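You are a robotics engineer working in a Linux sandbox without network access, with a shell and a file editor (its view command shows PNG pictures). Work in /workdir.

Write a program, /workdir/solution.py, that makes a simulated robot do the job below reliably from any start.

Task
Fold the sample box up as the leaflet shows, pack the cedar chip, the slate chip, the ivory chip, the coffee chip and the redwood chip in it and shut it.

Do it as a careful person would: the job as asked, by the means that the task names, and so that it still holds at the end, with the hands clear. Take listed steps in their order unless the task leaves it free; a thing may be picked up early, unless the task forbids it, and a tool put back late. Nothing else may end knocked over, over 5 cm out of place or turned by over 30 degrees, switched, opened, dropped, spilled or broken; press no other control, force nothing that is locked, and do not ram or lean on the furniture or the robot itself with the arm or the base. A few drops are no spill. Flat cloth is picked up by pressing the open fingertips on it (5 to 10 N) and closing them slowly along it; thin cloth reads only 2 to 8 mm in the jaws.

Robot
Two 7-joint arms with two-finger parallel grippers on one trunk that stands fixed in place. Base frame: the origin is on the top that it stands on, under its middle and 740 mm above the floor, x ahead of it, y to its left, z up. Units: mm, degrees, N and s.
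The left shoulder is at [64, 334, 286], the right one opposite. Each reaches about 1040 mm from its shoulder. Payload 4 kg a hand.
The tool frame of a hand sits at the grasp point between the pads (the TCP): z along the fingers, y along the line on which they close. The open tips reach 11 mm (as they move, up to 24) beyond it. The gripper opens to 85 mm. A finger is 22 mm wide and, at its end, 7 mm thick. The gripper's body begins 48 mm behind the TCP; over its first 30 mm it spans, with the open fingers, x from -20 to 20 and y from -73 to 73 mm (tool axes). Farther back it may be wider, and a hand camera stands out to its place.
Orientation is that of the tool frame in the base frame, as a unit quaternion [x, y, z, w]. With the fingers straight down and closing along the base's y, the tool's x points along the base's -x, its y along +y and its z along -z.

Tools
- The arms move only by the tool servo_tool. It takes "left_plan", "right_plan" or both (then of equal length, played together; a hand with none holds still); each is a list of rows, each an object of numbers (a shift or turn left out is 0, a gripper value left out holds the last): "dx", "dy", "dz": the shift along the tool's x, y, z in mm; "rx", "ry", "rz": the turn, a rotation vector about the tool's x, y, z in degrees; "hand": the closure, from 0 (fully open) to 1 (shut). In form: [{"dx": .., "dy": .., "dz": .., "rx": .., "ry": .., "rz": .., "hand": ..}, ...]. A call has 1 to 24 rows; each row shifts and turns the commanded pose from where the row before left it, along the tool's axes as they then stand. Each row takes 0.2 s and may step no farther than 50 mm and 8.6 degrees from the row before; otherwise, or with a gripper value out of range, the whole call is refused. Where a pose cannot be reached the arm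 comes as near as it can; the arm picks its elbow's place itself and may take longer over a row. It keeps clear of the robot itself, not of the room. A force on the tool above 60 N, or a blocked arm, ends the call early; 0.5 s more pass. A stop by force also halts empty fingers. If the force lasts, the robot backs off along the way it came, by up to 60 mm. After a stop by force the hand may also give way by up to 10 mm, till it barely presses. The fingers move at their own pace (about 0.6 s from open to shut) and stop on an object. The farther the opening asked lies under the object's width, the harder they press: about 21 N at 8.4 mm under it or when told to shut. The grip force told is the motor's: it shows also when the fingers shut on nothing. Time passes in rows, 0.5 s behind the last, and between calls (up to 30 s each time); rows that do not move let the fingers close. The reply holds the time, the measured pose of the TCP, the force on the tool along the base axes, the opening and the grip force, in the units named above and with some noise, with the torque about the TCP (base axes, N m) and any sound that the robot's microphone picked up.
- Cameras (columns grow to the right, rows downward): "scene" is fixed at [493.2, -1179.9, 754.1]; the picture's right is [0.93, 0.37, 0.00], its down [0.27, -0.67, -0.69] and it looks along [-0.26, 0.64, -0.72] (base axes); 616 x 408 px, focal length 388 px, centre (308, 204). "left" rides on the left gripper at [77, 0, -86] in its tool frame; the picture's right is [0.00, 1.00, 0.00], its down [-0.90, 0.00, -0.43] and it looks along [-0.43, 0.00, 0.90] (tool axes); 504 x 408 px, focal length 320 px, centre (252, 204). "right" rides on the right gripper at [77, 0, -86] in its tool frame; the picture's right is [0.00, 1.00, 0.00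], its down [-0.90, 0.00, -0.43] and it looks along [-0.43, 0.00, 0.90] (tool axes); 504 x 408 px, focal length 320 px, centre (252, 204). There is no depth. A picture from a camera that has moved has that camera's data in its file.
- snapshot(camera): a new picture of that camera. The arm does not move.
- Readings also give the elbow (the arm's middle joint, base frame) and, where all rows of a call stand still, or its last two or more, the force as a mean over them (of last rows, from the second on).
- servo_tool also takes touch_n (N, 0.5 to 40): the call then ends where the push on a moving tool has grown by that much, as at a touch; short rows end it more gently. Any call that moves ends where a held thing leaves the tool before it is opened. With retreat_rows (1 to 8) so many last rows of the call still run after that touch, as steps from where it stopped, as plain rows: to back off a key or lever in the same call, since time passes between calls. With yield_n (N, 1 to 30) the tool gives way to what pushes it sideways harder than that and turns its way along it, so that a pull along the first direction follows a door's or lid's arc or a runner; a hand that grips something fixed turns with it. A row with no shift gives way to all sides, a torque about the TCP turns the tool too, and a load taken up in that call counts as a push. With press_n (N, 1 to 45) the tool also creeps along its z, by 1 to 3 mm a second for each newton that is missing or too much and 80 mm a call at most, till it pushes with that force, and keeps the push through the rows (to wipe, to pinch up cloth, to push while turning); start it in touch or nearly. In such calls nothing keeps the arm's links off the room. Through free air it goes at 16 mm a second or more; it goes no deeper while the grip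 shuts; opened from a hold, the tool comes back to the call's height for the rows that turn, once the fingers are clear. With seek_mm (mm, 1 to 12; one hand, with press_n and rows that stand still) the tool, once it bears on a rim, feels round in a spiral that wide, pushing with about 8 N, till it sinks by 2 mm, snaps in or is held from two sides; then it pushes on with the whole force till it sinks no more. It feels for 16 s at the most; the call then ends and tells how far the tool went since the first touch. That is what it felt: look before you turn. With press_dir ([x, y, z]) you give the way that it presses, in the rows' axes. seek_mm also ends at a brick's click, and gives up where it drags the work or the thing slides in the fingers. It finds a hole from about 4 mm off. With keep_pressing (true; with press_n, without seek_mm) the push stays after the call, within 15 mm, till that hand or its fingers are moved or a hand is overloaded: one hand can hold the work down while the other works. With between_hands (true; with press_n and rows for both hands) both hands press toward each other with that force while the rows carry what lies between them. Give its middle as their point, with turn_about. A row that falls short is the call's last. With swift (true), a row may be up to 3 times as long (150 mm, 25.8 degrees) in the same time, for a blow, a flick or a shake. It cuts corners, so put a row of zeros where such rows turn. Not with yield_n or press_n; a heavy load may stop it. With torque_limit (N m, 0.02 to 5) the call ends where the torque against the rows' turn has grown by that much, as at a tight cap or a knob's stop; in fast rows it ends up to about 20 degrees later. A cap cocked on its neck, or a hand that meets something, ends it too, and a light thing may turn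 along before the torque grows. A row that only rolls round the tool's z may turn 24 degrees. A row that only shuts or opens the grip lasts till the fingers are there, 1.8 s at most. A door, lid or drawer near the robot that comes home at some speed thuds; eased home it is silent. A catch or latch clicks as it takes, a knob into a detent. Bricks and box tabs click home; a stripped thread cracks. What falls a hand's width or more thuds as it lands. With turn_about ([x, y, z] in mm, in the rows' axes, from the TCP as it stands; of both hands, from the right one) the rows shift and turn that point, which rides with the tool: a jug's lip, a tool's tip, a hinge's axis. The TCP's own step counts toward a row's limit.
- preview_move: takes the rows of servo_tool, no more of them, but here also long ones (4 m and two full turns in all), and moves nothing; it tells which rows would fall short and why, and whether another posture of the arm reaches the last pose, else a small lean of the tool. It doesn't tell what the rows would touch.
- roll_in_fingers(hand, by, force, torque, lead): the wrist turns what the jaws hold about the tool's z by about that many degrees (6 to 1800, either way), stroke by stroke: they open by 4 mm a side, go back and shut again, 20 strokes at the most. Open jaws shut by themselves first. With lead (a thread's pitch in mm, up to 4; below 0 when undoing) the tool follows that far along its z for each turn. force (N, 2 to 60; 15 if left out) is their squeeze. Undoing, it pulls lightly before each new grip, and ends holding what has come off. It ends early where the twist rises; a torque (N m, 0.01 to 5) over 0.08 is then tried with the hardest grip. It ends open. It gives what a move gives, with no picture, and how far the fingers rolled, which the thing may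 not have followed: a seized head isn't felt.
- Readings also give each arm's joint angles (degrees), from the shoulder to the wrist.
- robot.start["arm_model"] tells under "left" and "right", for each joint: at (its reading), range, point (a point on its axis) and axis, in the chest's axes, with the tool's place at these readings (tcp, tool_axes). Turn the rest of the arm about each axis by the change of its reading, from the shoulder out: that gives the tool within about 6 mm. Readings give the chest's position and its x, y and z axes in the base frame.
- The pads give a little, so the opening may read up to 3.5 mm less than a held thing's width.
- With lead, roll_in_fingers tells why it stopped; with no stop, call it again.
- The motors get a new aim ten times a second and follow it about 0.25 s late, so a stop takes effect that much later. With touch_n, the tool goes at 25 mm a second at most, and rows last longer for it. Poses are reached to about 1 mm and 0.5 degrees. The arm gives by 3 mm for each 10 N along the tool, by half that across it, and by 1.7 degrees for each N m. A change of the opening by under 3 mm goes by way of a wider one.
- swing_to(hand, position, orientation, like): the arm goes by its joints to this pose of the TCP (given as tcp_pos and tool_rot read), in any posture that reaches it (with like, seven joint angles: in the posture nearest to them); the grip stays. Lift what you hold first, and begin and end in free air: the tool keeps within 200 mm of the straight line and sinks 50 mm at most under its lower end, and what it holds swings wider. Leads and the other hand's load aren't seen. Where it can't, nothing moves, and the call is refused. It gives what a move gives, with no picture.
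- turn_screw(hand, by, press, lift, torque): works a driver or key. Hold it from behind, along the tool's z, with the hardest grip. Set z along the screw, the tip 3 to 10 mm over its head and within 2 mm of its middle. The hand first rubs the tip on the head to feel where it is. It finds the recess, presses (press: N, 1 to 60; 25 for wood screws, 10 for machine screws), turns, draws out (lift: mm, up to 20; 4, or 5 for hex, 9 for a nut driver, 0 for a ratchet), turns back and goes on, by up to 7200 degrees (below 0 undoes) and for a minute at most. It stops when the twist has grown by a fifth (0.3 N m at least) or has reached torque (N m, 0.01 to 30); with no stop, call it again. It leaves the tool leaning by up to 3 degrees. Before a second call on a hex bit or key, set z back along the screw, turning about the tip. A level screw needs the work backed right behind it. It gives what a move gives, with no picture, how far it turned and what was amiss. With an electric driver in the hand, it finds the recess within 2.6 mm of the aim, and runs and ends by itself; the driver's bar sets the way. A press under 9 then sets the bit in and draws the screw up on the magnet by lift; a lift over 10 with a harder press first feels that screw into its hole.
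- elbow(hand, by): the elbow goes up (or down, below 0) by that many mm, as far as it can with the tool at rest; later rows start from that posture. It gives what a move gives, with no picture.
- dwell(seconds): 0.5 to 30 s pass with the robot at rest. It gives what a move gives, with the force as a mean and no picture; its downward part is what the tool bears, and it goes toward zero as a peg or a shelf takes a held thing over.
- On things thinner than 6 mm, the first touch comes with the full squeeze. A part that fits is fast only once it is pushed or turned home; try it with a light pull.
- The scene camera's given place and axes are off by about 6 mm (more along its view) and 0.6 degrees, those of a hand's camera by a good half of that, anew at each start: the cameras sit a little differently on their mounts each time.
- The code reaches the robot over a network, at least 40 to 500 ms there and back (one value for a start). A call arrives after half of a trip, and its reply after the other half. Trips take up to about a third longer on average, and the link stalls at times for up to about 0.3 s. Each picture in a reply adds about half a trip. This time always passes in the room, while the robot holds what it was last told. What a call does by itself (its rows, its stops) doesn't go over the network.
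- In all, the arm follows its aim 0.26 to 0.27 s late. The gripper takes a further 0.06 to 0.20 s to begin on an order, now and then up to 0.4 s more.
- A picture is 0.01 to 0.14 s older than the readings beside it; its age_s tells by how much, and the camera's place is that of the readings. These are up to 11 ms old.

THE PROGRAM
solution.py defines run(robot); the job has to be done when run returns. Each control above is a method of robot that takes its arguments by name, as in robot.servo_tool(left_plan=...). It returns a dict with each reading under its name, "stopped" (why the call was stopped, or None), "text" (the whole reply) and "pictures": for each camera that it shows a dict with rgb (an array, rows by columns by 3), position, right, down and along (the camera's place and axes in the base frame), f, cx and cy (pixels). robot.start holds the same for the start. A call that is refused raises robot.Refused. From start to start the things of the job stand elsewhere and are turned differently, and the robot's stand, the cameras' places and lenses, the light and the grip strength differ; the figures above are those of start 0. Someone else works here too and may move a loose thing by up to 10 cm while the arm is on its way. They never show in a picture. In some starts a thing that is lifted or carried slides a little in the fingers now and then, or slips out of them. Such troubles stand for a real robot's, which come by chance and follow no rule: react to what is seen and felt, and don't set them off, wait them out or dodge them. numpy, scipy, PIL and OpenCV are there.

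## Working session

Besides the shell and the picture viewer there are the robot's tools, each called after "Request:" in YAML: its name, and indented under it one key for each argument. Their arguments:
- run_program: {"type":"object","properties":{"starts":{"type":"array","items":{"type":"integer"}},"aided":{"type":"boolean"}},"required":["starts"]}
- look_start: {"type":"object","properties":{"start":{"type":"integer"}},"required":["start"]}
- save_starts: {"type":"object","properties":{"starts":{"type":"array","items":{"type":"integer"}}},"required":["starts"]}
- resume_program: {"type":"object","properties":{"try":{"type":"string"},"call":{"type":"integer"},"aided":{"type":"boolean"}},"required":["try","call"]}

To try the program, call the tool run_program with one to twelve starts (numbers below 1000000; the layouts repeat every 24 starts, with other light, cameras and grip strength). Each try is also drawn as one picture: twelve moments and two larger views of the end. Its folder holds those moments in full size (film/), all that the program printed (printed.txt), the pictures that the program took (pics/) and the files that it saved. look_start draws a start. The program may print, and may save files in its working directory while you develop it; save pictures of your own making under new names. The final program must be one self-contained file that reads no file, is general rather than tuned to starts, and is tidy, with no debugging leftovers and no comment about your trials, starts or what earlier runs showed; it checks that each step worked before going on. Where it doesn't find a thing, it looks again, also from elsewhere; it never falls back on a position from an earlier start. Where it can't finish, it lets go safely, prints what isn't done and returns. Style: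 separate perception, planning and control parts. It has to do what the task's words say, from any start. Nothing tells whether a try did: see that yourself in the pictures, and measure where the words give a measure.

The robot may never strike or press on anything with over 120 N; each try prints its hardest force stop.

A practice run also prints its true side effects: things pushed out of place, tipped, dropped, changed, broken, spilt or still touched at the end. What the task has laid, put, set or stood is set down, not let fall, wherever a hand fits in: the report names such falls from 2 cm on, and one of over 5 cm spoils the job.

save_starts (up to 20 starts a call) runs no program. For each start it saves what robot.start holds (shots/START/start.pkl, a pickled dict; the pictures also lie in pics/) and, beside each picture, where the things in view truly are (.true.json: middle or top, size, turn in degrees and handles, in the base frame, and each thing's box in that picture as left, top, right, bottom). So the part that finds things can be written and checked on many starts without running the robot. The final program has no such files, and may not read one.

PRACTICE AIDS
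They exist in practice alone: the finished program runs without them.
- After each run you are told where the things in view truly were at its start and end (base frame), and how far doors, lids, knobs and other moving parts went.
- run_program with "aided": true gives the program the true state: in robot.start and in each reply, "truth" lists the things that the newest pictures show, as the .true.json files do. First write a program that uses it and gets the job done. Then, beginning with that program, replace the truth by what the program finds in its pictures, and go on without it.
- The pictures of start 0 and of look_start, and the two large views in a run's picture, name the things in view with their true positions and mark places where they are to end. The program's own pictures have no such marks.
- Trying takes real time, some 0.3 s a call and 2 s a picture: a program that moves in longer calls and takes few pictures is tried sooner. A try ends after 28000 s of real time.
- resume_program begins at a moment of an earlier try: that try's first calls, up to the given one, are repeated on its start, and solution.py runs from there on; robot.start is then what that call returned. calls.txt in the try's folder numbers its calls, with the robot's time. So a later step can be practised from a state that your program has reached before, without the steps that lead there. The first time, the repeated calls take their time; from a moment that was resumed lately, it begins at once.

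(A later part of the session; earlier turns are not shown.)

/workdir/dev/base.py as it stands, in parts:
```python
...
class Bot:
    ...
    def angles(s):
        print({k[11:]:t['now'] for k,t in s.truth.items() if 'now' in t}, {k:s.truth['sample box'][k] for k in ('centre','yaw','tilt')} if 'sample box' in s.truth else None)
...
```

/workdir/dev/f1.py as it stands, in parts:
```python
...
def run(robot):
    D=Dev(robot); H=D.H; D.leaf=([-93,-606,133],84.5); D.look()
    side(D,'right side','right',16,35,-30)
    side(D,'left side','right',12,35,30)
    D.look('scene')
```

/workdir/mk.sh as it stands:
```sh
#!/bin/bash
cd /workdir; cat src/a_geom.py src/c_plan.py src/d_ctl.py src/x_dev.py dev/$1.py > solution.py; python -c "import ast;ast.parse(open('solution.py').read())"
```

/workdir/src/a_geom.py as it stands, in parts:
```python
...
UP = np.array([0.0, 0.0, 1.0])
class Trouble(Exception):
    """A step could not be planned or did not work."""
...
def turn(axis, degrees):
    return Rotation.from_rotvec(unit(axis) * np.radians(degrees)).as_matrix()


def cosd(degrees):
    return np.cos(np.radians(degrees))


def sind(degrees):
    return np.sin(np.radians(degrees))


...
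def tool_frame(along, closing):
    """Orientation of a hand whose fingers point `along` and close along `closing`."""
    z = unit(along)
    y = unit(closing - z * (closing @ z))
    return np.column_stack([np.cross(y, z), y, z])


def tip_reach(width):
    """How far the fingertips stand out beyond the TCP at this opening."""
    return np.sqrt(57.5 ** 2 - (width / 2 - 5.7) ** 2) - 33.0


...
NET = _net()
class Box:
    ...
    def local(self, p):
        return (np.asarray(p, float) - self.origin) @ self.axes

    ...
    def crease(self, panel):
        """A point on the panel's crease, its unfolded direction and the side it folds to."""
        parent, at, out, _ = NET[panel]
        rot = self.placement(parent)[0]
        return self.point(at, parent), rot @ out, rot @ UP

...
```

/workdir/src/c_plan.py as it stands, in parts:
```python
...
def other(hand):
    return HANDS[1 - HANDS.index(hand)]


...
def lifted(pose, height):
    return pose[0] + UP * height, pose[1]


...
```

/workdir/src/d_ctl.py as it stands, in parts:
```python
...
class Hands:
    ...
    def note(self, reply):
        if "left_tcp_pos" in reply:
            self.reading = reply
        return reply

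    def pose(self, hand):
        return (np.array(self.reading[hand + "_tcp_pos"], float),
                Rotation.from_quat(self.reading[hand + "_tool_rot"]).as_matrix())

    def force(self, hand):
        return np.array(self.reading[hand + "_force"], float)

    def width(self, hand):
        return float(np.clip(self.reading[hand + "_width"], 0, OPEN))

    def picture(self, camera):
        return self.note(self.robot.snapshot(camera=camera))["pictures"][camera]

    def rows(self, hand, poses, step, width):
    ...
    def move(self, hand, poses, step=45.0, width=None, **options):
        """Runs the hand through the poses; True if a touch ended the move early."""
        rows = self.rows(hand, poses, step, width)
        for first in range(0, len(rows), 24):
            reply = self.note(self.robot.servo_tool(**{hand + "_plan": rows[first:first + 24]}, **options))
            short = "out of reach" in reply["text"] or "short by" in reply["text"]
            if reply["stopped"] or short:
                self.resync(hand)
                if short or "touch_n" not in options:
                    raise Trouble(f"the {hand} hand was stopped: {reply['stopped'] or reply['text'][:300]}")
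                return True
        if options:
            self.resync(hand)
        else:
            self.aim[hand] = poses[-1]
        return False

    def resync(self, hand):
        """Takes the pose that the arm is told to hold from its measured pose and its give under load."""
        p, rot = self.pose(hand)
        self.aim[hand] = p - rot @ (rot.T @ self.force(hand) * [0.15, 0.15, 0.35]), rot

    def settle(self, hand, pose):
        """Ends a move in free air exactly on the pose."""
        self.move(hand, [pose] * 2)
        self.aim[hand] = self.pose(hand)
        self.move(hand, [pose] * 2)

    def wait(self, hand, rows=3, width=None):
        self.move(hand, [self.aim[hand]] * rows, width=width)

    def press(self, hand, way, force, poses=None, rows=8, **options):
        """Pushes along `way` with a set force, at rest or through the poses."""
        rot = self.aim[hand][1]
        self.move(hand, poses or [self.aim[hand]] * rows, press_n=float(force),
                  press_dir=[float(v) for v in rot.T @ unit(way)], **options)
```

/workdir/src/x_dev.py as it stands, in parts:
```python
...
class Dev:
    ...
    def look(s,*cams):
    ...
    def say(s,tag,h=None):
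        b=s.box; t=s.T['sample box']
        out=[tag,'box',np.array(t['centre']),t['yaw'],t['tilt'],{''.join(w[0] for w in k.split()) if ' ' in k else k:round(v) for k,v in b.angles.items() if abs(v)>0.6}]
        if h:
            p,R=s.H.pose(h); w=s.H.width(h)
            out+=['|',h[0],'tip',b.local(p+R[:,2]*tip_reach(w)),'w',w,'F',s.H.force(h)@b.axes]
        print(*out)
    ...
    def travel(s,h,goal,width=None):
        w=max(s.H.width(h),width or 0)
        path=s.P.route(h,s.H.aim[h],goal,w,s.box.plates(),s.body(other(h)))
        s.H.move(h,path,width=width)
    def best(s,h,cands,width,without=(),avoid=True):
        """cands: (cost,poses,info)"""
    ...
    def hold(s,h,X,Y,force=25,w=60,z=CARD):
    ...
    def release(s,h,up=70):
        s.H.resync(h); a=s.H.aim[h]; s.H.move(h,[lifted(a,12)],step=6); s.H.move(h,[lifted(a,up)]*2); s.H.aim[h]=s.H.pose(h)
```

Request:
run_program:
  starts: [2]
  aided: true

```text
start 2: the program crashed; ended at 12 s after 5 calls; force stops 0; side effects: sample box is still touched; picture: runs/021_start2/film.png
truly, at the start (base frame, mm): sample box middle [285.0, -547.0, 2.0], turned -179.0 degrees; cedar chip middle [235.0, -258.0, 10.0], turned -21.0 degrees; sample box inside top [285.0, -548.0, 3.0], turned -179.0 degrees; slate chip middle [335.0, -249.0, 10.0], turned -178.0 degrees; ivory chip middle [273.0, -144.0, 10.0], turned 155.0 degrees; coffee chip middle [152.0, -151.0, 10.0], turned -4.0 degrees; redwood chip middle [144.0, -254.0, 10.0], turned -98.0 degrees; sample box left side middle [420.0, -544.0, 2.0], turned to 0.0 degrees (shut 90.0, open 0.0); sample box left back ear middle [422.0, -654.0, 2.0], turned to 0.0 degrees (shut 90.0, open 0.0); sample box left front ear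 middle [418.0, -431.0, 2.0], turned to -0.0 degrees (shut 90.0, open 0.0); sample box left lid wing middle [415.0, -763.0, 2.0], turned to 0.0 degrees (shut 90.0, open 0.0); sample box back wall middle [287.0, -657.0, 2.0], turned to -0.0 degrees (shut 90.0, open 0.0); sample box front wall middle [282.0, -436.0, 2.0], turned to -0.0 degrees (shut 90.0, open 0.0); sample box lid middle [289.0, -763.0, 2.0], turned to 0.0 degrees (shut 90.0, open 0.0); sample box wall top middle [282.0, -408.0, 2.0], turned to -0.0 degrees (shut 90.0, open 0.0); sample box inner wall middle [281.0, -382.0, 2.0], turned to -0.0 degrees (shut 90.0, open 0.0)
truly, at the end (base frame, mm): sample box middle [286.0, -553.0, 2.0], turned -179.0 degrees; sample box inside top [286.0, -555.0, 3.0], turned -179.0 degrees; slate chip middle [335.0, -249.0, 10.0], turned -178.0 degrees; ivory chip middle [273.0, -144.0, 10.0], turned 155.0 degrees; coffee chip middle [152.0, -151.0, 10.0], turned -4.0 degrees; redwood chip middle [144.0, -254.0, 10.0], turned -98.0 degrees; sample box front wall middle [284.0, -442.0, 2.0], turned to 0.1 degrees (shut 90.0, open 0.0); sample box left side middle [422.0, -550.0, 2.0], turned to 0.1 degrees (shut 90.0, open 0.0); sample box back wall middle [288.0, -664.0, 2.0], turned to 0.0 degrees (shut 90.0, open 0.0); sample box wall top middle [283.0, -415.0, 2.0], turned to -0.0 degrees (shut 90.0, open 0.0); sample box left front ear middle [419.0, -438.0, 2.0], turned to 0.0 degrees (shut 90.0, open 0.0); sample box inner wall middle [283.0, -388.0, 2.0], turned to -0.0 degrees (shut 90.0, open 0.0); sample box left back ear middle [424.0, -661.0, 2.0], turned to 0.1 degrees (shut 90.0, open 0.0); sample box right side middle [150.0, -556.0, 2.0], turned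 to 0.0 degrees (shut 90.0, open 0.0); sample box right front ear middle [148.0, -444.0, 2.0], turned to 0.0 degrees (shut 90.0, open 0.0); sample box right back ear middle [153.0, -666.0, 2.0], turned to 0.1 degrees (shut 90.0, open 0.0)
truly, parts that move: sample box left side turns from 90 (shut) to 0 (open) degrees: 0 at the start, 0 to 0.1 on the way, 0.1 at the end; sample box left back ear turns from 90 (shut) to 0 (open) degrees: 0 at the start, 0 to 0.1 on the way, 0.1 at the end; sample box left front ear turns from 90 (shut) to 0 (open) degrees: -0 at the start, -0 to -0 on the way, 0 at the end; sample box left lid wing turns from 90 (shut) to 0 (open) degrees: 0 at the start, 0 to 0 on the way, 0 at the end; sample box back wall turns from 90 (shut) to 0 (open) degrees: -0 at the start, -0 to -0 on the way, 0 at the end; sample box front wall turns from 90 (shut) to 0 (open) degrees: -0 at the start, -0 to 0.1 on the way, 0.1 at the end; sample box lid turns from 90 (shut) to 0 (open) degrees: 0 at the start, 0 to 0 on the way, 0 at the end; sample box wall top turns from 90 (shut) to 0 (open) degrees: -0 at the start, -0 to -0 on the way, -0 at the end
 best left 14.9 (0, 40, -1)
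Traceback (most recent call last):
  File "solution.py", line 512, in run
    side(D,'right side','right',16,35,-30)
    ~~~~^^^^^^^^^^^^^^^^^^^^^^^^^^^^^^^^^^
  File "solution.py", line 479, in side
    D.hold(other(h),hx,0,hold); D.look(other(h)); D.say('hold',other(h))
    ~~~~~~^^^^^^^^^^^^^^^^^^^^
  File "solution.py", line 474, in hold
    s.travel(h,a,w); s.H.move(h,[lifted(b,4)]); s.H.press(h,-UP,force,keep_pressing=True)
                                                ~~~~~~~~~^^^^^^^^^^^^^^^^^^^^^^^^^^^^^^^^
  File "solution.py", line 422, in press
    self.move(hand, poses or [self.aim[hand]] * rows, press_n=float(force),
    ~~~~~~~~~^^^^^^^^^^^^^^^^^^^^^^^^^^^^^^^^^^^^^^^^^^^^^^^^^^^^^^^^^^^^^^
  File "solution.py", line 397, in move
    raise Trouble(f"the {hand} hand was stopped: {reply['stopped'] or reply['text'][:300]}")
<run_path>.Trouble: the left hand was stopped: stopped in row 8 (left hand): the arm was blocked; the commanded pose is now the measured one
```

```bash
cd /workdir && sed -i "s/'right',16,35,-30/'right',15,26,-30/; s/'right',12,35,30/'right',11,26,30/" dev/f1.py && ./mk.sh f1
```

```text
(no output)
```

Request:
run_program:
  starts: [2]
  aided: true

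```text
start 2: the program crashed; ended at 38 s after 26 calls; force stops 0; side effects: none; picture: runs/022_start2/film.png
truly, at the start (base frame, mm): sample box middle [285.0, -547.0, 2.0], turned -179.0 degrees; cedar chip middle [235.0, -258.0, 10.0], turned -21.0 degrees; sample box inside top [285.0, -548.0, 3.0], turned -179.0 degrees; slate chip middle [335.0, -249.0, 10.0], turned -178.0 degrees; ivory chip middle [273.0, -144.0, 10.0], turned 155.0 degrees; coffee chip middle [152.0, -151.0, 10.0], turned -4.0 degrees; redwood chip middle [144.0, -254.0, 10.0], turned -98.0 degrees; sample box left side middle [420.0, -544.0, 2.0], turned to 0.0 degrees (shut 90.0, open 0.0); sample box left back ear middle [422.0, -654.0, 2.0], turned to 0.0 degrees (shut 90.0, open 0.0); sample box left front ear middle [418.0, -431.0, 2.0], turned to -0.0 degrees (shut 90.0, open 0.0); sample box left lid wing middle [415.0, -763.0, 2.0], turned to 0.0 degrees (shut 90.0, open 0.0); sample box back wall middle [287.0, -657.0, 2.0], turned to -0.0 degrees (shut 90.0, open 0.0); sample box front wall middle [282.0, -436.0, 2.0], turned to -0.0 degrees (shut 90.0, open 0.0); sample box lid middle [289.0, -763.0, 2.0], turned to 0.0 degrees (shut 90.0, open 0.0); sample box wall top middle [282.0, -408.0, 2.0], turned to -0.0 degrees (shut 90.0, open 0.0); sample box inner wall middle [281.0, -382.0, 2.0], turned to -0.0 degrees (shut 90.0, open 0.0)
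truly, at the end (base frame, mm): sample box middle [290.0, -549.0, 2.0], turned -179.0 degrees; cedar chip middle [235.0, -258.0, 10.0], turned -21.0 degrees; sample box inside top [290.0, -551.0, 3.0], turned -179.0 degrees; slate chip middle [335.0, -249.0, 10.0], turned -178.0 degrees; ivory chip middle [273.0, -144.0, 10.0], turned 155.0 degrees; coffee chip middle [152.0, -151.0, 10.0], turned -4.0 degrees; redwood chip middle [144.0, -254.0, 10.0], turned -98.0 degrees; sample box front wall middle [287.0, -439.0, 2.0], turned to 1.0 degrees (shut 90.0, open 0.0); sample box left side middle [425.0, -546.0, 2.0], turned to 0.1 degrees (shut 90.0, open 0.0); sample box back wall middle [292.0, -660.0, 2.0], turned to 0.9 degrees (shut 90.0, open 0.0); sample box wall top middle [286.0, -411.0, 2.0], turned to 0.0 degrees (shut 90.0, open 0.0); sample box left front ear middle [423.0, -434.0, 2.0], turned to 0.1 degrees (shut 90.0, open 0.0); sample box inner wall middle [286.0, -384.0, 3.0], turned to 0.0 degrees (shut 90.0, open 0.0); sample box right side middle [154.0, -552.0, 2.0], turned to 0.1 degrees (shut 90.0, open 0.0); sample box left back ear middle [427.0, -656.0, 2.0], turned to 0.1 degrees (shut 90.0, open 0.0); sample box right front ear middle [152.0, -440.0, 2.0], turned to 0.1 degrees (shut 90.0, open 0.0)
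truly, parts that move: sample box left side turns from 90 (shut) to 0 (open) degrees: 0 at the start, 0 to 0.1 on the way, 0.1 at the end; sample box left back ear turns from 90 (shut) to 0 (open) degrees: 0 at the start, 0 to 0.1 on the way, 0.1 at the end; sample box left front ear turns from 90 (shut) to 0 (open) degrees: -0 at the start, -0 to 0.1 on the way, 0.1 at the end; sample box left lid wing turns from 90 (shut) to 0 (open) degrees: 0 at the start, 0 to 0 on the way, 0 at the end; sample box back wall turns from 90 (shut) to 0 (open) degrees: -0 at the start, -0 to 0.9 on the way, 0.9 at the end; sample box front wall turns from 90 (shut) to 0 (open) degrees: -0 at the start, -0 to 1 on the way, 1 at the end; sample box lid turns from 90 (shut) to 0 (open) degrees: 0 at the start, 0 to 0 on the way, 0 at the end; sample box wall top turns from 90 (shut) to 0 (open) degrees: -0 at the start, -0 to -0 on the way, 0 at the end
 best left 14.9 (0, 40, -1)
hold box [ 286. -551.    2.] -179.0 0 {} | l tip [-32.2   2.1   9.3] w 61.7 F [ 2.5 -8.  24.1]
 best right 18.6 (-10, 1, 20, <function side.<locals>.cands.<locals>.pose at 0x7f5088a79da0>)
down box [ 286. -552.    2.] -179.0 0 {} | r tip [174.5  20.7   0.3] w 0.0 F [0.5 0.1 8. ]
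pressed box [ 288. -553.    2.] -179.0 0 {} | r tip [168.1  21.2   0.2] w 0.0 F [11.9  1.   9.8]
off -4.405580794451285
lift box [ 292. -553.    2.] -179.0 0 {} | r tip [154.8  20.8  22.8] w 0.0 F [-0.7 -0.7 -0.4]
[-1.4 -3.7 24.3]
lift box [ 292. -553.    2.] -179.0 0 {} | r tip [160.8  18.7  22.8] w 0.0 F [-0.7 -0.7 -0.4]
70 box [ 292. -554.    2.] -179.0 0 {} | r tip [145.1  16.5  35.9] w 0.0 F [ 0.7 -0.2 -0.6]
105 box [ 292. -554.    2.] -179.0 0 {} | r tip [116.3  16.5  34.2] w 0.0 F [-0.5 -0.5  0.5]
135 box [ 292. -554.    2.] -179.0 0 {} | r tip [103.3  16.2  28.8] w 0.0 F [ 0.4  0.8 -0.3]
165 box [ 292. -554.    2.] -179.0 0 {} | r tip [93.3 16.2 12.3] w 0.0 F [-0.3  0.5 -0.4]
free box [ 292. -554.    2.] -179.0 0 {} | r tip [136.4  15.8  98.4] w 0.0 F [-1.1  0.4  0.5]
Traceback (most recent call last):
  File "solution.py", line 512, in run
    side(D,'right side','right',15,26,-30)
    ~~~~^^^^^^^^^^^^^^^^^^^^^^^^^^^^^^^^^^
  File "solution.py", line 509, in side
    D.release(other(h))
    ~~~~~~~~~^^^^^^^^^^
  File "solution.py", line 476, in release
    s.H.resync(h); a=s.H.aim[h]; s.H.move(h,[lifted(a,12)],step=6); s.H.move(h,[lifted(a,up)]*2); s.H.aim[h]=s.H.pose(h)
                                                                    ~~~~~~~~^^^^^^^^^^^^^^^^^^^^
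  File "solution.py", line 397, in move
    raise Trouble(f"the {hand} hand was stopped: {reply['stopped'] or reply['text'][:300]}")
<run_path>.Trouble: the left hand was stopped: stopped in row 3 (left hand): the held thing left the tool; the commanded pose is now the measured one
```

```bash
cd /workdir && python - <<'E'
import re
s=open('src/d_ctl.py').read()
old=s[s.index("        rows = self.rows(hand, poses, step, width)\n        for first"):s.index("    def resync")]
new='''        rows = self.rows(hand, poses, step, width)
        for first in range(0, len(rows), 24):
            reply = self.note(self.robot.servo_tool(**{hand + "_plan": rows[first:first + 24]}, **options))
            short = "out of reach" in reply["text"] or "short by" in reply["text"]
            if reply["stopped"] or short:
                self.resync(hand)
                if "left the tool" in (reply["stopped"] or ""):
                    self.aim[hand] = self.pose(hand)
                    return self.move(hand, poses[-1:], step, width, **options)
                if short or "touch_n" not in options:
                    raise Trouble(f"the {hand} hand was stopped: {reply['stopped'] or reply['text'][:300]}")
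                return True
        if options:
            self.resync(hand)
        else:
            self.aim[hand] = poses[-1]
        return False

'''
open('src/d_ctl.py','w').write(s.replace(old,new))
E
cat > dev/f2.py <<'E'
def run(robot):
    D=Dev(robot); H=D.H; D.leaf=([-93,-606,133],84.5); D.look()
    for w in (60,85,0):
        D.hold('left',0,0,24,w=w); D.look('left'); D.say('hold','left')
        h='right'; at,e,n=D.box.crease('right side'); b0=D.box
        R=turn(e,-10)@tool_frame(-n,np.cross(e,n))
        p=at+e*(48+11+3)+UP*(1.2-1.5+0.3)-R[:,2]*tip_reach(0)
        D.travel(h,(p+UP*60,R),0); H.settle(h,(p+UP*5,R)); H.move(h,[(p,R)]*2)
        for d in (4,6,8,8,10,12,12,0):
            H.move(h,[(p-e*d,R)]*4); 
            if d in (8,12): H.picture('right')
            else: H.picture('left')
            L=H.pose('left'); Rr=H.pose('right')
            print(d,H.reading['time_s'],'box',b0.local(D.T['sample box']['centre'])[:2],'L',b0.local(L[0]+L[1][:,2]*tip_reach(w)),H.width('left'),H.force('left')@b0.axes,'R',b0.local(Rr[0])[0].round(1),H.force(h)@b0.axes)
        H.move(h,[(p+UP*100,R)]); D.release('left'); D.look('left')
E
./mk.sh f2
```

```text
(no output)
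```

Request:
run_program:
  starts: [2]
  aided: true

```text
start 2: the program ran to its end; ended at 100 s after 87 calls; force stops 0; side effects: none; picture: runs/023_start2/film.png
truly, at the start (base frame, mm): sample box middle [285.0, -547.0, 2.0], turned -179.0 degrees; cedar chip middle [235.0, -258.0, 10.0], turned -21.0 degrees; sample box inside top [285.0, -548.0, 3.0], turned -179.0 degrees; slate chip middle [335.0, -249.0, 10.0], turned -178.0 degrees; ivory chip middle [273.0, -144.0, 10.0], turned 155.0 degrees; coffee chip middle [152.0, -151.0, 10.0], turned -4.0 degrees; redwood chip middle [144.0, -254.0, 10.0], turned -98.0 degrees; sample box left side middle [420.0, -544.0, 2.0], turned to 0.0 degrees (shut 90.0, open 0.0); sample box left back ear middle [422.0, -654.0, 2.0], turned to 0.0 degrees (shut 90.0, open 0.0); sample box left front ear middle [418.0, -431.0, 2.0], turned to -0.0 degrees (shut 90.0, open 0.0); sample box left lid wing middle [415.0, -763.0, 2.0], turned to 0.0 degrees (shut 90.0, open 0.0); sample box back wall middle [287.0, -657.0, 2.0], turned to -0.0 degrees (shut 90.0, open 0.0); sample box front wall middle [282.0, -436.0, 2.0], turned to -0.0 degrees (shut 90.0, open 0.0); sample box lid middle [289.0, -763.0, 2.0], turned to 0.0 degrees (shut 90.0, open 0.0); sample box wall top middle [282.0, -408.0, 2.0], turned to -0.0 degrees (shut 90.0, open 0.0); sample box inner wall middle [281.0, -382.0, 2.0], turned to -0.0 degrees (shut 90.0, open 0.0)
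truly, at the end (base frame, mm): sample box middle [293.0, -558.0, 2.0], turned -179.0 degrees; cedar chip middle [235.0, -258.0, 10.0], turned -21.0 degrees; sample box inside top [293.0, -559.0, 3.0], turned -179.0 degrees; slate chip middle [335.0, -249.0, 10.0], turned -178.0 degrees; ivory chip middle [273.0, -144.0, 10.0], turned 155.0 degrees; coffee chip middle [152.0, -151.0, 10.0], turned -4.0 degrees; redwood chip middle [144.0, -254.0, 10.0], turned -98.0 degrees; sample box front wall middle [291.0, -447.0, 2.0], turned to 0.1 degrees (shut 90.0, open 0.0); sample box right side middle [157.0, -559.0, 2.0], turned to 0.0 degrees (shut 90.0, open 0.0); sample box wall top middle [291.0, -420.0, 2.0], turned to -0.0 degrees (shut 90.0, open 0.0); sample box back wall middle [294.0, -669.0, 2.0], turned to 0.0 degrees (shut 90.0, open 0.0); sample box left side middle [428.0, -556.0, 2.0], turned to 0.1 degrees (shut 90.0, open 0.0); sample box inner wall middle [291.0, -393.0, 2.0], turned to -0.0 degrees (shut 90.0, open 0.0); sample box right back ear middle [159.0, -670.0, 2.0], turned to 0.3 degrees (shut 90.0, open 0.0); sample box right front ear middle [156.0, -447.0, 2.0], turned to 0.0 degrees (shut 90.0, open 0.0); sample box left front ear middle [427.0, -444.0, 2.0], turned to 0.1 degrees (shut 90.0, open 0.0)
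truly, parts that move: sample box left side turns from 90 (shut) to 0 (open) degrees: 0 at the start, 0 to 0.1 on the way, 0.1 at the end; sample box left back ear turns from 90 (shut) to 0 (open) degrees: 0 at the start, 0 to 0 on the way, 0 at the end; sample box left front ear turns from 90 (shut) to 0 (open) degrees: -0 at the start, -0 to 0.1 on the way, 0.1 at the end; sample box left lid wing turns from 90 (shut) to 0 (open) degrees: 0 at the start, 0 to 0 on the way, 0 at the end; sample box back wall turns from 90 (shut) to 0 (open) degrees: -0 at the start, -0 to 0.1 on the way, 0 at the end; sample box front wall turns from 90 (shut) to 0 (open) degrees: -0 at the start, -0 to 0.2 on the way, 0.1 at the end; sample box lid turns from 90 (shut) to 0 (open) degrees: 0 at the start, 0 to 0 on the way, 0 at the end; sample box wall top turns from 90 (shut) to 0 (open) degrees: -0 at the start, -0 to -0 on the way, -0 at the end
 best left 22.3 (0, 40, -1)
hold box [ 286. -551.    2.] -179.0 0 {} | l tip [-2.1  1.8  9.3] w 61.2 F [ 1.2 -7.7 21.8]
4 20.7 box [0. 1.] L [-2.1  2.2  9.1] 61.2 [ 1.8 -6.  22.6] R 171.4 [3.5 0.  7.1]
6 22.5 box [0. 1.] L [-2.1  2.3  9.1] 61.2 [ 0.9 -5.7 21.9] R 170.7 [5.9 0.3 8.7]
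8 24.4 box [0. 1.] L [-2.7  2.6  9. ] 61.2 [ 0.9 -6.3 22.5] R 170.1 [12.   0.3 10.9]
8 26.2 box [0. 1.] L [-2.7  2.7  9.1] 61.2 [ 0.9 -5.5 23.3] R 170.0 [11.1  0.5  9.8]
10 28.0 box [-1.  1.] L [-3.6  3.2  9. ] 61.2 [ 1.  -7.  23.3] R 168.9 [11.5  1.4  9.5]
12 29.9 box [-3.   2.1] L [-4.5  3.9  8.9] 61.2 [-0.5 -4.7 23.2] R 167.6 [13.2  0.8 10.8]
12 31.7 box [-3.   2.1] L [-4.5  3.9  8.9] 61.2 [-0.2 -4.  23. ] R 167.5 [12.3  0.5 10.3]
0 33.6 box [-3.   2.1] L [-4.5  4.   8.9] 61.2 [ 0.9 -4.3 22.6] R 172.6 [-2.8  0.8  5.6]
 best left 14.0 (0, 40, -1)
hold box [ 289. -555.    2.] -179.0 0 {} | l tip [1.2 1.3 9.6] w 85.3 F [ 2.1 -9.9 22.6]
4 50.9 box [0. 0.] L [1.  1.9 9.3] 85.3 [ 1.  -8.5 23.5] R 170.0 [-0.2  0.   0.4]
6 52.7 box [0. 1.] L [1.  2.  9.4] 85.3 [ 2.5 -7.4 22.5] R 167.4 [ 0.1  0.3 -0.4]
8 54.5 box [0. 1.] L [1.  2.1 9.4] 85.3 [ 1.7 -8.1 22.5] R 165.3 [-0.  -0.4  0.2]
8 56.4 box [0. 1.] L [1.  2.2 9.4] 85.3 [ 1.5 -6.6 21.5] R 165.3 [0.  0.  0.1]
10 58.2 box [0. 1.] L [1.  2.2 9.3] 85.3 [ 1.4 -7.3 22.8] R 163.7 [ 0.   1.  -0.7]
12 60.0 box [0. 1.] L [0.9 2.2 9.3] 85.3 [ 1.6 -7.6 22.4] R 161.6 [ 0.5 -0.6 -0.1]
12 61.9 box [0. 1.] L [0.8 2.3 9.3] 85.3 [ 2.  -7.1 23.6] R 161.6 [0.1 0.5 0.8]
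0 63.7 box [0. 1.] L [0.8 2.3 9.3] 85.3 [ 2.1 -6.5 23.6] R 173.2 [ 0.1 -0.5  0.9]
 best left 18.5 (0, 40, -1)
hold box [ 290. -558.    2.] -179.0 0 {} | l tip [-1.3  2.   9.5] w 0.0 F [ 1.1 -8.7 22.2]
4 81.5 box [0. 1.] L [-1.5  2.2  9.5] 0.0 [ 1.4 -7.1 22.3] R 170.5 [3.7 1.  2.2]
6 83.3 box [-1.  1.] L [-2.2  2.6  9.5] 0.0 [ 0.3 -5.5 24. ] R 169.7 [ 6.4  1.6 -0.3]
8 85.2 box [-2.  2.] L [-3.5  3.2  9.5] 0.0 [-0.4 -4.8 22.1] R 168.1 [ 7.5  1.2 -0.4]
8 87.0 box [-2.  2.] L [-3.7  3.2  9.5] 0.0 [-0.2 -4.6 22.3] R 167.9 [8.9 1.4 0.1]
10 88.8 box [-3.   2.1] L [-4.5  3.7  9.7] 0.0 [-1.6 -3.9 22.7] R 166.7 [10.7  0.2  2.5]
12 90.7 box [-6.   2.1] L [-6.1  3.9  9.6] 0.0 [-3.5 -3.1 22.3] R 164.2 [11.6  0.9  0.5]
12 92.5 box [-6.   2.1] L [-6.2  3.9  9.6] 0.0 [-3.1 -3.2 23.2] R 164.1 [11.3  1.6 -0.4]
0 94.4 box [-6.   2.1] L [-6.2  3.9  9.6] 0.0 [-2.5 -3.2 24.2] R 171.7 [-0.7 -0.7 -0.5]
```

```bash
cd /workdir && cat > dev/f3.py <<'E'
def run(robot):
    D=Dev(robot); H=D.H; D.leaf=([-93,-606,133],84.5); D.look()
    h='right'; at,e,n=D.box.crease('right side')
    R=turn(e,-10)@tool_frame(-n,np.cross(e,n))
    p=at+e*(48+11+3)+UP*10-R[:,2]*tip_reach(0)
    def st(tag):
        q,S=H.pose(h); print(tag,H.reading['time_s'],q-H.aim[h][0],np.degrees(Rotation.from_matrix(S@H.aim[h][1].T).as_rotvec()),H.width(h))
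    D.travel(h,(p+UP*60,R),0); st('travel')
    for k in range(2): H.wait(h,1); st('wait')
    for rep in range(2):
        H.move(h,[(p,R)]*2); st('down')
        for k in range(2): H.wait(h,1); st('wait')
        H.move(h,[(p-UP*5,R)]*2); st('5'); H.wait(h,1); st('wait')
        H.move(h,[(p+UP*100,R)]); st('up'); H.wait(h,1); st('wait')
        D.travel(h,(p+UP*60,R),0); st('travel')
    H.move(h,[(p,R)],step=10); st('slow'); H.wait(h,1); st('wait')
    H.note(robot.dwell(seconds=3)); st('dwell')
E
./mk.sh f3
```

```text
(no output)
```

Request:
run_program:
  starts: [2]

```text
start 2: the program crashed; ended at 0 s after 1 calls; force stops 0; side effects: none; picture: runs/024_start2/film.png
truly, at the start (base frame, mm): sample box middle [285.0, -547.0, 2.0], turned -179.0 degrees; cedar chip middle [235.0, -258.0, 10.0], turned -21.0 degrees; sample box inside top [285.0, -548.0, 3.0], turned -179.0 degrees; slate chip middle [335.0, -249.0, 10.0], turned -178.0 degrees; ivory chip middle [273.0, -144.0, 10.0], turned 155.0 degrees; coffee chip middle [152.0, -151.0, 10.0], turned -4.0 degrees; redwood chip middle [144.0, -254.0, 10.0], turned -98.0 degrees; sample box left side middle [420.0, -544.0, 2.0], turned to 0.0 degrees (shut 90.0, open 0.0); sample box left back ear middle [422.0, -654.0, 2.0], turned to 0.0 degrees (shut 90.0, open 0.0); sample box left front ear middle [418.0, -431.0, 2.0], turned to -0.0 degrees (shut 90.0, open 0.0); sample box left lid wing middle [415.0, -763.0, 2.0], turned to 0.0 degrees (shut 90.0, open 0.0); sample box back wall middle [287.0, -657.0, 2.0], turned to -0.0 degrees (shut 90.0, open 0.0); sample box front wall middle [282.0, -436.0, 2.0], turned to -0.0 degrees (shut 90.0, open 0.0); sample box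 lid middle [289.0, -763.0, 2.0], turned to 0.0 degrees (shut 90.0, open 0.0); sample box wall top middle [282.0, -408.0, 2.0], turned to -0.0 degrees (shut 90.0, open 0.0); sample box inner wall middle [281.0, -382.0, 2.0], turned to -0.0 degrees (shut 90.0, open 0.0)
truly, at the end (base frame, mm): sample box middle [285.0, -547.0, 2.0], turned -179.0 degrees; cedar chip middle [235.0, -258.0, 10.0], turned -21.0 degrees; sample box inside top [285.0, -548.0, 3.0], turned -179.0 degrees; slate chip middle [335.0, -249.0, 10.0], turned -178.0 degrees; ivory chip middle [273.0, -144.0, 10.0], turned 155.0 degrees; coffee chip middle [152.0, -151.0, 10.0], turned -4.0 degrees; redwood chip middle [144.0, -254.0, 10.0], turned -98.0 degrees; sample box left side middle [420.0, -544.0, 2.0], turned to 0.0 degrees (shut 90.0, open 0.0); sample box left back ear middle [422.0, -654.0, 2.0], turned to 0.0 degrees (shut 90.0, open 0.0); sample box left front ear middle [418.0, -431.0, 2.0], turned to -0.0 degrees (shut 90.0, open 0.0); sample box left lid wing middle [415.0, -763.0, 2.0], turned to 0.0 degrees (shut 90.0, open 0.0); sample box back wall middle [287.0, -657.0, 2.0], turned to -0.0 degrees (shut 90.0, open 0.0); sample box front wall middle [282.0, -436.0, 2.0], turned to -0.0 degrees (shut 90.0, open 0.0); sample box lid middle [289.0, -763.0, 2.0], turned to 0.0 degrees (shut 90.0, open 0.0); sample box wall top middle [282.0, -408.0, 2.0], turned to -0.0 degrees (shut 90.0, open 0.0); sample box inner wall middle [281.0, -382.0, 2.0], turned to -0.0 degrees (shut 90.0, open 0.0)
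truly, parts that move: sample box left side turns from 90 (shut) to 0 (open) degrees: 0 at the start, 0 to 0 on the way, 0 at the end; sample box left back ear turns from 90 (shut) to 0 (open) degrees: 0 at the start, 0 to 0 on the way, 0 at the end; sample box left front ear turns from 90 (shut) to 0 (open) degrees: -0 at the start, -0 to -0 on the way, -0 at the end; sample box left lid wing turns from 90 (shut) to 0 (open) degrees: 0 at the start, 0 to 0 on the way, 0 at the end; sample box back wall turns from 90 (shut) to 0 (open) degrees: -0 at the start, -0 to -0 on the way, -0 at the end; sample box front wall turns from 90 (shut) to 0 (open) degrees: -0 at the start, -0 to -0 on the way, -0 at the end; sample box lid turns from 90 (shut) to 0 (open) degrees: 0 at the start, 0 to 0 on the way, 0 at the end; sample box wall top turns from 90 (shut) to 0 (open) degrees: -0 at the start, -0 to -0 on the way, -0 at the end
Traceback (most recent call last):
  File "solution.py", line 481, in run
    D=Dev(robot); H=D.H; D.leaf=([-93,-606,133],84.5); D.look()
                                                       ~~~~~~^^
  File "solution.py", line 440, in look
    t=s.T['sample box']
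      ~~~^^^^^^^^^^^^^^
KeyError: 'sample box'
```

Request:
run_program:
  starts: [2]
  aided: true

```text
start 2: the program ran to its end; ended at 31 s after 23 calls; force stops 0; side effects: none; picture: runs/025_start2/film.png
truly, at the start (base frame, mm): sample box middle [285.0, -547.0, 2.0], turned -179.0 degrees; cedar chip middle [235.0, -258.0, 10.0], turned -21.0 degrees; sample box inside top [285.0, -548.0, 3.0], turned -179.0 degrees; slate chip middle [335.0, -249.0, 10.0], turned -178.0 degrees; ivory chip middle [273.0, -144.0, 10.0], turned 155.0 degrees; coffee chip middle [152.0, -151.0, 10.0], turned -4.0 degrees; redwood chip middle [144.0, -254.0, 10.0], turned -98.0 degrees; sample box left side middle [420.0, -544.0, 2.0], turned to 0.0 degrees (shut 90.0, open 0.0); sample box left back ear middle [422.0, -654.0, 2.0], turned to 0.0 degrees (shut 90.0, open 0.0); sample box left front ear middle [418.0, -431.0, 2.0], turned to -0.0 degrees (shut 90.0, open 0.0); sample box left lid wing middle [415.0, -763.0, 2.0], turned to 0.0 degrees (shut 90.0, open 0.0); sample box back wall middle [287.0, -657.0, 2.0], turned to -0.0 degrees (shut 90.0, open 0.0); sample box front wall middle [282.0, -436.0, 2.0], turned to -0.0 degrees (shut 90.0, open 0.0); sample box lid middle [289.0, -763.0, 2.0], turned to 0.0 degrees (shut 90.0, open 0.0); sample box wall top middle [282.0, -408.0, 2.0], turned to -0.0 degrees (shut 90.0, open 0.0); sample box inner wall middle [281.0, -382.0, 2.0], turned to -0.0 degrees (shut 90.0, open 0.0)
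truly, at the end (base frame, mm): sample box middle [285.0, -547.0, 2.0], turned -179.0 degrees; cedar chip middle [235.0, -258.0, 10.0], turned -21.0 degrees; sample box inside top [285.0, -548.0, 3.0], turned -179.0 degrees; slate chip middle [335.0, -249.0, 10.0], turned -178.0 degrees; ivory chip middle [273.0, -144.0, 10.0], turned 155.0 degrees; coffee chip middle [152.0, -151.0, 10.0], turned -4.0 degrees; redwood chip middle [144.0, -254.0, 10.0], turned -98.0 degrees; sample box right side middle [149.0, -549.0, 2.0], turned to 0.0 degrees (shut 90.0, open 0.0); sample box right back ear middle [151.0, -660.0, 2.0], turned to 0.0 degrees (shut 90.0, open 0.0); sample box right front ear middle [147.0, -437.0, 2.0], turned to -0.0 degrees (shut 90.0, open 0.0); sample box back wall middle [287.0, -657.0, 2.0], turned to -0.0 degrees (shut 90.0, open 0.0); leaflet middle [-96.0, -612.0, 133.0], turned 87.0 degrees; sample box front wall middle [282.0, -436.0, 2.0], turned to -0.0 degrees (shut 90.0, open 0.0); sample box right lid wing middle [164.0, -769.0, 2.0], turned to 0.0 degrees (shut 90.0, open 0.0); sample box wall top middle [282.0, -408.0, 2.0], turned to -0.0 degrees (shut 90.0, open 0.0); sample box inner wall middle [281.0, -382.0, 2.0], turned to -0.0 degrees (shut 90.0, open 0.0)
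truly, parts that move: sample box left side turns from 90 (shut) to 0 (open) degrees: 0 at the start, 0 to 0 on the way, 0 at the end; sample box left back ear turns from 90 (shut) to 0 (open) degrees: 0 at the start, 0 to 0 on the way, 0 at the end; sample box left front ear turns from 90 (shut) to 0 (open) degrees: -0 at the start, -0 to -0 on the way, -0 at the end; sample box left lid wing turns from 90 (shut) to 0 (open) degrees: 0 at the start, 0 to 0 on the way, 0 at the end; sample box back wall turns from 90 (shut) to 0 (open) degrees: -0 at the start, -0 to -0 on the way, -0 at the end; sample box front wall turns from 90 (shut) to 0 (open) degrees: -0 at the start, -0 to -0 on the way, -0 at the end; sample box lid turns from 90 (shut) to 0 (open) degrees: 0 at the start, 0 to 0 on the way, 0 at the end; sample box wall top turns from 90 (shut) to 0 (open) degrees: -0 at the start, -0 to -0 on the way, -0 at the end
travel 4.8 [-0.9 -0.9 -2.1] [-0.   0.  -0.1] 0.0
wait 5.7 [-0.5 -1.4 -1.8] [-0.1  0.  -0.1] 0.0
wait 6.6 [-0.5 -1.3 -1.9] [-0.1  0.  -0.1] 0.0
down 8.0 [ 0.9  1.  -1.8] [-0.   0.  -0.1] 0.0
wait 8.9 [ 1.   0.9 -1.7] [-0.1  0.  -0.1] 0.0
wait 9.8 [ 1.   0.9 -1.7] [-0.1  0.  -0.1] 0.0
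5 11.0 [ 0.3  0.6 -2.3] [-0.   0.  -0.1] 0.0
wait 11.9 [ 0.4  0.5 -2.2] [-0.1  0.  -0.1] 0.0
up 13.2 [ 1.2 -0.7 -0.9] [-0.4 -0.1 -0.2] 0.0
wait 14.2 [ 1.2 -0.6 -1.4] [-0.1  0.1 -0.1] 0.0
travel 15.3 [ 1.6 -1.1 -2.1] [ 0.1  0.1 -0.1] 0.0
down 16.6 [-0.5 -1.3 -1. ] [-0.   0.1 -0.1] 0.0
wait 17.6 [-0.4 -1.3 -0.8] [-0.1  0.  -0.1] 0.0
wait 18.7 [-0.4 -1.3 -0.9] [-0.1  0.  -0.1] 0.0
5 19.8 [-0.3 -1.  -0.4] [-0.   0.  -0.1] 0.0
wait 20.8 [-0.3 -1.2 -0.3] [-0.1  0.  -0.1] 0.0
up 22.1 [ 1.3 -2.   1.7] [-0.2  0.  -0.2] 0.0
wait 23.1 [ 1.2 -2.1  1.3] [-0.   0.1 -0.1] 0.0
travel 24.2 [0.8 0.6 0.2] [-0.   0.1 -0.1] 0.0
slow 26.1 [-0.2 -2.   0.2] [-0.   0.1 -0.1] 0.0
wait 27.1 [-0.2 -2.   0.5] [-0.1  0.1 -0.1] 0.0
dwell 30.8 [-0.3 -2.   0.5] [-0.1  0.1 -0.1] 0.0
```

```bash
cd /workdir && ls runs/023_start2 && sed -n '1,14p;30,42p' runs/023_start2/calls.txt | cut -c1-260
```

```text
calls.txt
film
film.png
pics
printed.txt
solution.py
1 0.1 s snapshot
2 5.9 s servo_tool
3 7.2 s servo_tool
4 8.4 s servo_tool
5 10.7 s servo_tool
6 10.9 s snapshot
7 15.5 s servo_tool
8 16.9 s servo_tool
9 18.0 s servo_tool
10 19.1 s servo_tool
11 20.7 s servo_tool
12 20.9 s snapshot
13 22.5 s servo_tool
14 22.7 s snapshot
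30 38.9 s servo_tool
31 39.1 s snapshot
32 40.8 s servo_tool
33 41.9 s servo_tool
34 44.2 s servo_tool
35 44.5 s snapshot
36 45.7 s servo_tool
37 47.0 s servo_tool
38 48.2 s servo_tool
39 49.3 s servo_tool
40 50.9 s servo_tool
41 51.0 s snapshot
42 52.7 s servo_tool
```

```bash
cd /workdir && cat > dev/f3.py <<'E'
def run(robot):
    D=Dev(robot); H=D.H; D.leaf=([-93,-606,133],84.5); D.look()
    h='right'; at,e,n=D.box.crease('right side')
    R=turn(e,-10)@tool_frame(-n,np.cross(e,n))
    p=at+e*(48+11+3)+UP*10-R[:,2]*tip_reach(0)
    D.travel(h,(p+UP*60,R),0)
    for rep in range(5):
        out=[]
        H.move(h,[(p,R)]*2)
        for k in range(4):
            out.append(H.pose(h)[0]-p); H.aim[h]=H.pose(h); H.move(h,[(p,R)]*(2 if rep<3 else 1))
        out.append(H.pose(h)[0]-p)
        for d in (1,2,3,6):
            H.move(h,[(p-e*d,R)]*2); out.append(H.pose(h)[0]-p+e*d)
        print(*out)
        H.move(h,[(p+UP*100,R)])
    print(H.reading['text'])
E
./mk.sh f3
```

```text
(no output)
```

Request:
run_program:
  starts: [2]
  aided: true

```text
start 2: the program ran to its end; ended at 63 s after 52 calls; force stops 0; side effects: none; picture: runs/026_start2/film.png
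truly, at the start (base frame, mm): sample box middle [285.0, -547.0, 2.0], turned -179.0 degrees; cedar chip middle [235.0, -258.0, 10.0], turned -21.0 degrees; sample box inside top [285.0, -548.0, 3.0], turned -179.0 degrees; slate chip middle [335.0, -249.0, 10.0], turned -178.0 degrees; ivory chip middle [273.0, -144.0, 10.0], turned 155.0 degrees; coffee chip middle [152.0, -151.0, 10.0], turned -4.0 degrees; redwood chip middle [144.0, -254.0, 10.0], turned -98.0 degrees; sample box left side middle [420.0, -544.0, 2.0], turned to 0.0 degrees (shut 90.0, open 0.0); sample box left back ear middle [422.0, -654.0, 2.0], turned to 0.0 degrees (shut 90.0, open 0.0); sample box left front ear middle [418.0, -431.0, 2.0], turned to -0.0 degrees (shut 90.0, open 0.0); sample box left lid wing middle [415.0, -763.0, 2.0], turned to 0.0 degrees (shut 90.0, open 0.0); sample box back wall middle [287.0, -657.0, 2.0], turned to -0.0 degrees (shut 90.0, open 0.0); sample box front wall middle [282.0, -436.0, 2.0], turned to -0.0 degrees (shut 90.0, open 0.0); sample box lid middle [289.0, -763.0, 2.0], turned to 0.0 degrees (shut 90.0, open 0.0); sample box wall top middle [282.0, -408.0, 2.0], turned to -0.0 degrees (shut 90.0, open 0.0); sample box inner wall middle [281.0, -382.0, 2.0], turned to -0.0 degrees (shut 90.0, open 0.0)
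truly, at the end (base frame, mm): sample box middle [285.0, -547.0, 2.0], turned -179.0 degrees; cedar chip middle [235.0, -258.0, 10.0], turned -21.0 degrees; sample box inside top [285.0, -548.0, 3.0], turned -179.0 degrees; slate chip middle [335.0, -249.0, 10.0], turned -178.0 degrees; ivory chip middle [273.0, -144.0, 10.0], turned 155.0 degrees; coffee chip middle [152.0, -151.0, 10.0], turned -4.0 degrees; redwood chip middle [144.0, -254.0, 10.0], turned -98.0 degrees; sample box right side middle [149.0, -549.0, 2.0], turned to 0.0 degrees (shut 90.0, open 0.0); sample box right back ear middle [151.0, -660.0, 2.0], turned to 0.0 degrees (shut 90.0, open 0.0); sample box right front ear middle [147.0, -437.0, 2.0], turned to -0.0 degrees (shut 90.0, open 0.0); leaflet middle [-96.0, -612.0, 133.0], turned 87.0 degrees; sample box back wall middle [287.0, -657.0, 2.0], turned to -0.0 degrees (shut 90.0, open 0.0); sample box front wall middle [282.0, -436.0, 2.0], turned to -0.0 degrees (shut 90.0, open 0.0); sample box right lid wing middle [164.0, -769.0, 2.0], turned to 0.0 degrees (shut 90.0, open 0.0); sample box wall top middle [282.0, -408.0, 2.0], turned to -0.0 degrees (shut 90.0, open 0.0); sample box inner wall middle [281.0, -382.0, 2.0], turned to -0.0 degrees (shut 90.0, open 0.0)
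truly, parts that move: sample box left side turns from 90 (shut) to 0 (open) degrees: 0 at the start, 0 to 0 on the way, 0 at the end; sample box left back ear turns from 90 (shut) to 0 (open) degrees: 0 at the start, 0 to 0 on the way, 0 at the end; sample box left front ear turns from 90 (shut) to 0 (open) degrees: -0 at the start, -0 to -0 on the way, -0 at the end; sample box left lid wing turns from 90 (shut) to 0 (open) degrees: 0 at the start, 0 to 0 on the way, 0 at the end; sample box back wall turns from 90 (shut) to 0 (open) degrees: -0 at the start, -0 to -0 on the way, -0 at the end; sample box front wall turns from 90 (shut) to 0 (open) degrees: -0 at the start, -0 to -0 on the way, -0 at the end; sample box lid turns from 90 (shut) to 0 (open) degrees: 0 at the start, 0 to 0 on the way, 0 at the end; sample box wall top turns from 90 (shut) to 0 (open) degrees: -0 at the start, -0 to -0 on the way, -0 at the end
[-2.2  0.5  1.2] [ 1.  -0.9 -0.5] [ 0.6  0.  -0.7] [ 0.2 -0.3  0.6] [ 0.1 -0.2 -0.5] [ 0.3 -0.1 -0.3] [-0.3  1.4 -1.5] [ 0.1  0.6 -1.6] [ 0.4  1.5 -1.5]
[-1.1  0.8 -2.8] [ 0.4 -0.3  0.7] [ 0.3 -0.6 -0.3] [ 0.3 -0.2  1.3] [0.  1.  0.3] [ 0.2 -0.1  0.1] [0.5 0.4 0.2] [1.2 0.2 1.3] [1.  1.  1.1]
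[-0.9  1.7 -1.5] [ 0.7 -0.7  0.7] [ 0.6 -0.6  0.8] [0.1 0.3 1.8] [-0.4  0.8  0.2] [-0.1 -0.2 -0.6] [-0.1  0.1 -1.6] [-0.2  0.3 -1.2] [-0.4 -0.2 -2.4]
[-1.9  1.1 -2. ] [ 1.  -1.6 -0. ] [ 0.4 -0.5  0.2] [0.6 0.4 0.1] [0.5 0.5 1.2] [0.5 0.6 1.2] [0.5 0.9 0.9] [-0.6  0.8  0.9] [-0.1  0.6  1. ]
[1.4 1.  1. ] [ 0.6  0.  -0. ] [-0.6 -0.5  0.8] [-0.6 -0.4  0.8] [-0.5  0.5 -0.8] [-0.4  0.3 -0.8] [-0.2 -0.7 -0.8] [-0.1  0.1 -0.9] [-0.4 -0.9 -0.9]
time_s: 62.7
left_tcp_pos: [536.3, -86.7, 274.9]
left_tool_rot: [0.0, 1.0, 0.0, 0.0]
left_force: [-0.5, 0.8, 0.0]
left_moment: [0.0, 0.01, -0.01]
left_width: 85.0
left_gripper_force: 0.0
left_joint angles: [38.6, 49.9, -8.7, 35.6, 6.7, 94.9, 136.4]
left_elbow: [314.1, 134.9, 559.2]
right_tcp_pos: [108.5, -554.7, 134.5]
right_tool_rot: [-0.008, 0.996, 0.084, 0.001]
right_force: [0.1, 0.0, -0.7]
right_moment: [0.0, -0.03, 0.02]
right_width: 0.0
right_gripper_force: 33.7
right_joint angles: [-51.5, 14.5, 34.8, 131.9, -12.4, 46.4, -83.6]
right_elbow: [123.0, -417.8, 690.8]
right joints allow a turn about the tool's z of: [170.0, -360.0]
chest position: [0.1, -0.0, 285.9]
chest axes: [[1.0, 0.0, 0.0], [0.0, 1.0, 0.0], [0.0, 0.0, 1.0]]
```

```bash
cd /workdir
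cat > dev/g0.py <<'E'
def spot(D,name,along):
    at,e,n=D.box.crease(name); a=D.box.axes[:,1] if abs(e@D.box.axes[:,0])>0.7 else D.box.axes[:,0]
    return at+a*along,e,n
def pinch(D,h,name,L=48,alongs=(0,20,40),top=12):
    H=D.H; W=80
    def cands():
        out=[]
        for along in alongs:
          at,e,n=spot(D,name,along)
          for pitch in range(-25,26,5):
            for flip in (1,-1):
                R0=turn(e,pitch)@tool_frame(-n,flip*e)
                def pose(lean,w=W,dz=0,dx=0,R0=R0,at=at,e=e,n=n,pitch=pitch,flip=flip):
                    R=turn(np.cross(e,n),lean)@R0
                    piv=at+e*(L+3.5-W-7+dx)+n*(1.5+dz+11*abs(sind(pitch)))
                    return piv-R@[0,-flip*(w/2+7),tip_reach(w)],R
                out.append((abs(pitch)*1.5+abs(along)*0.05,[pose(-2,dz=70),pose(-2),pose(top)],(pitch,flip,along,pose)))
        return out
    poses,info=D.best(h,cands(),W); pose=info[3]
    D.travel(h,poses[0],W); H.settle(h,pose(-2,dz=6))
    H.press(h,-UP,18,rows=8); D.say('down',h)
    dz=(H.aim[h][0]-pose(-2)[0])[2]
    H.wait(h,3,width=W-18); D.say('shut',h); print(H.reading[h+'_gripper_force'])
    w=H.width(h); a=H.aim[h]
    shift=lambda lean,d:(a[0]+pose(lean,w)[0]-pose(-2,w)[0]-UP*d,pose(lean)[1])
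    H.move(h,[shift(3,0.5),shift(8,1.5),shift(top,2.5),shift(top,2.5)],step=8); D.look(h); D.say('lean',h); print(H.reading[h+'_gripper_force'])
    H.move(h,[lifted(H.aim[h],12),lifted(H.aim[h],25)],step=12,width=85); H.move(h,[lifted(H.aim[h],60)]); H.aim[h]=H.pose(h)
    D.look(h); D.say('free',h)
def sweep(D,h,name,L=48,alongs=(0,20,40),end=165,extra=7):
    H=D.H; g=other(h); th0=D.box.angles[name]
    def cands():
        out=[]
        for along in alongs:
          at,e,n=spot(D,name,along)
          for pitch in range(-30,31,5):
            for flip in (1,-1):
                R=turn(e,pitch)@tool_frame(-n,flip*np.cross(e,n))
                def pose(x,z,R=R,at=at,e=e,n=n,pitch=pitch):
                    return at+e*(x+11)+n*(z-1.5+7*abs(sind(pitch)))-R[:,2]*tip_reach(0),R
                out.append((abs(pitch)+abs(along)*0.05,[pose(L+5,70),pose(L+5,0),pose(0,L-10),pose(-L+12,14)],(pitch,flip,along,pose)))
        return out
    poses,info=D.best(h,cands(),0,without=[k for k in NET if k==name or NET[k][0]==name]); pose=info[3]
    D.travel(h,poses[0],0); H.settle(h,pose(L+5,5))
    g0=H.pose(g)[0]
    H.move(h,[pose(L+5,0.5)]+[pose(L*cosd(t)-x,0.5+L*(sind(t)-sind(th0))) for t,x in ((th0,0),(th0,3),(th0+5,4),(th0+11,5),(th0+18,6),(th0+26,extra),(th0+36,extra),(55,extra))],step=8)
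    D.look(h); D.say('55',h); print('holder',(H.pose(g)[0]-g0)@D.box.axes)
    at,e,n=spot(D,name,0); s=(H.pose(g)[0]-g0)@e
    r=L-12
    def arc(t): return pose(s+r*cosd(t)+1.5*sind(t),1.5+r*sind(t)-1.5*cosd(t))
    H.move(h,[arc(t) for t in np.arange(75,end+1,15)]+[arc(end)]); D.look(h); D.say('end',h)
    H.move(h,[arc(t) for t in (150,130,110,90,75)]+[lifted(arc(75),60)]); H.aim[h]=H.pose(h); D.look(h); D.say('free',h)
E
cat > dev/g1.py <<'E'
def run(robot):
    D=Dev(robot); H=D.H; D.leaf=([-96,-612,133],87); D.look()
    pinch(D,'right','right side'); pinch(D,'right','left side')
    D.travel('right',lifted(H.aim['right'],100))
    D.hold('left',0,-10,24,w=50); D.look('left'); D.say('hold','left')
    sweep(D,'right','left side'); sweep(D,'right','right side')
    D.look('scene')
E
sed -i 's#dev/$1.py#dev/g0.py dev/$1.py#' mk.sh; ./mk.sh g1
```

```text
(no output)
```

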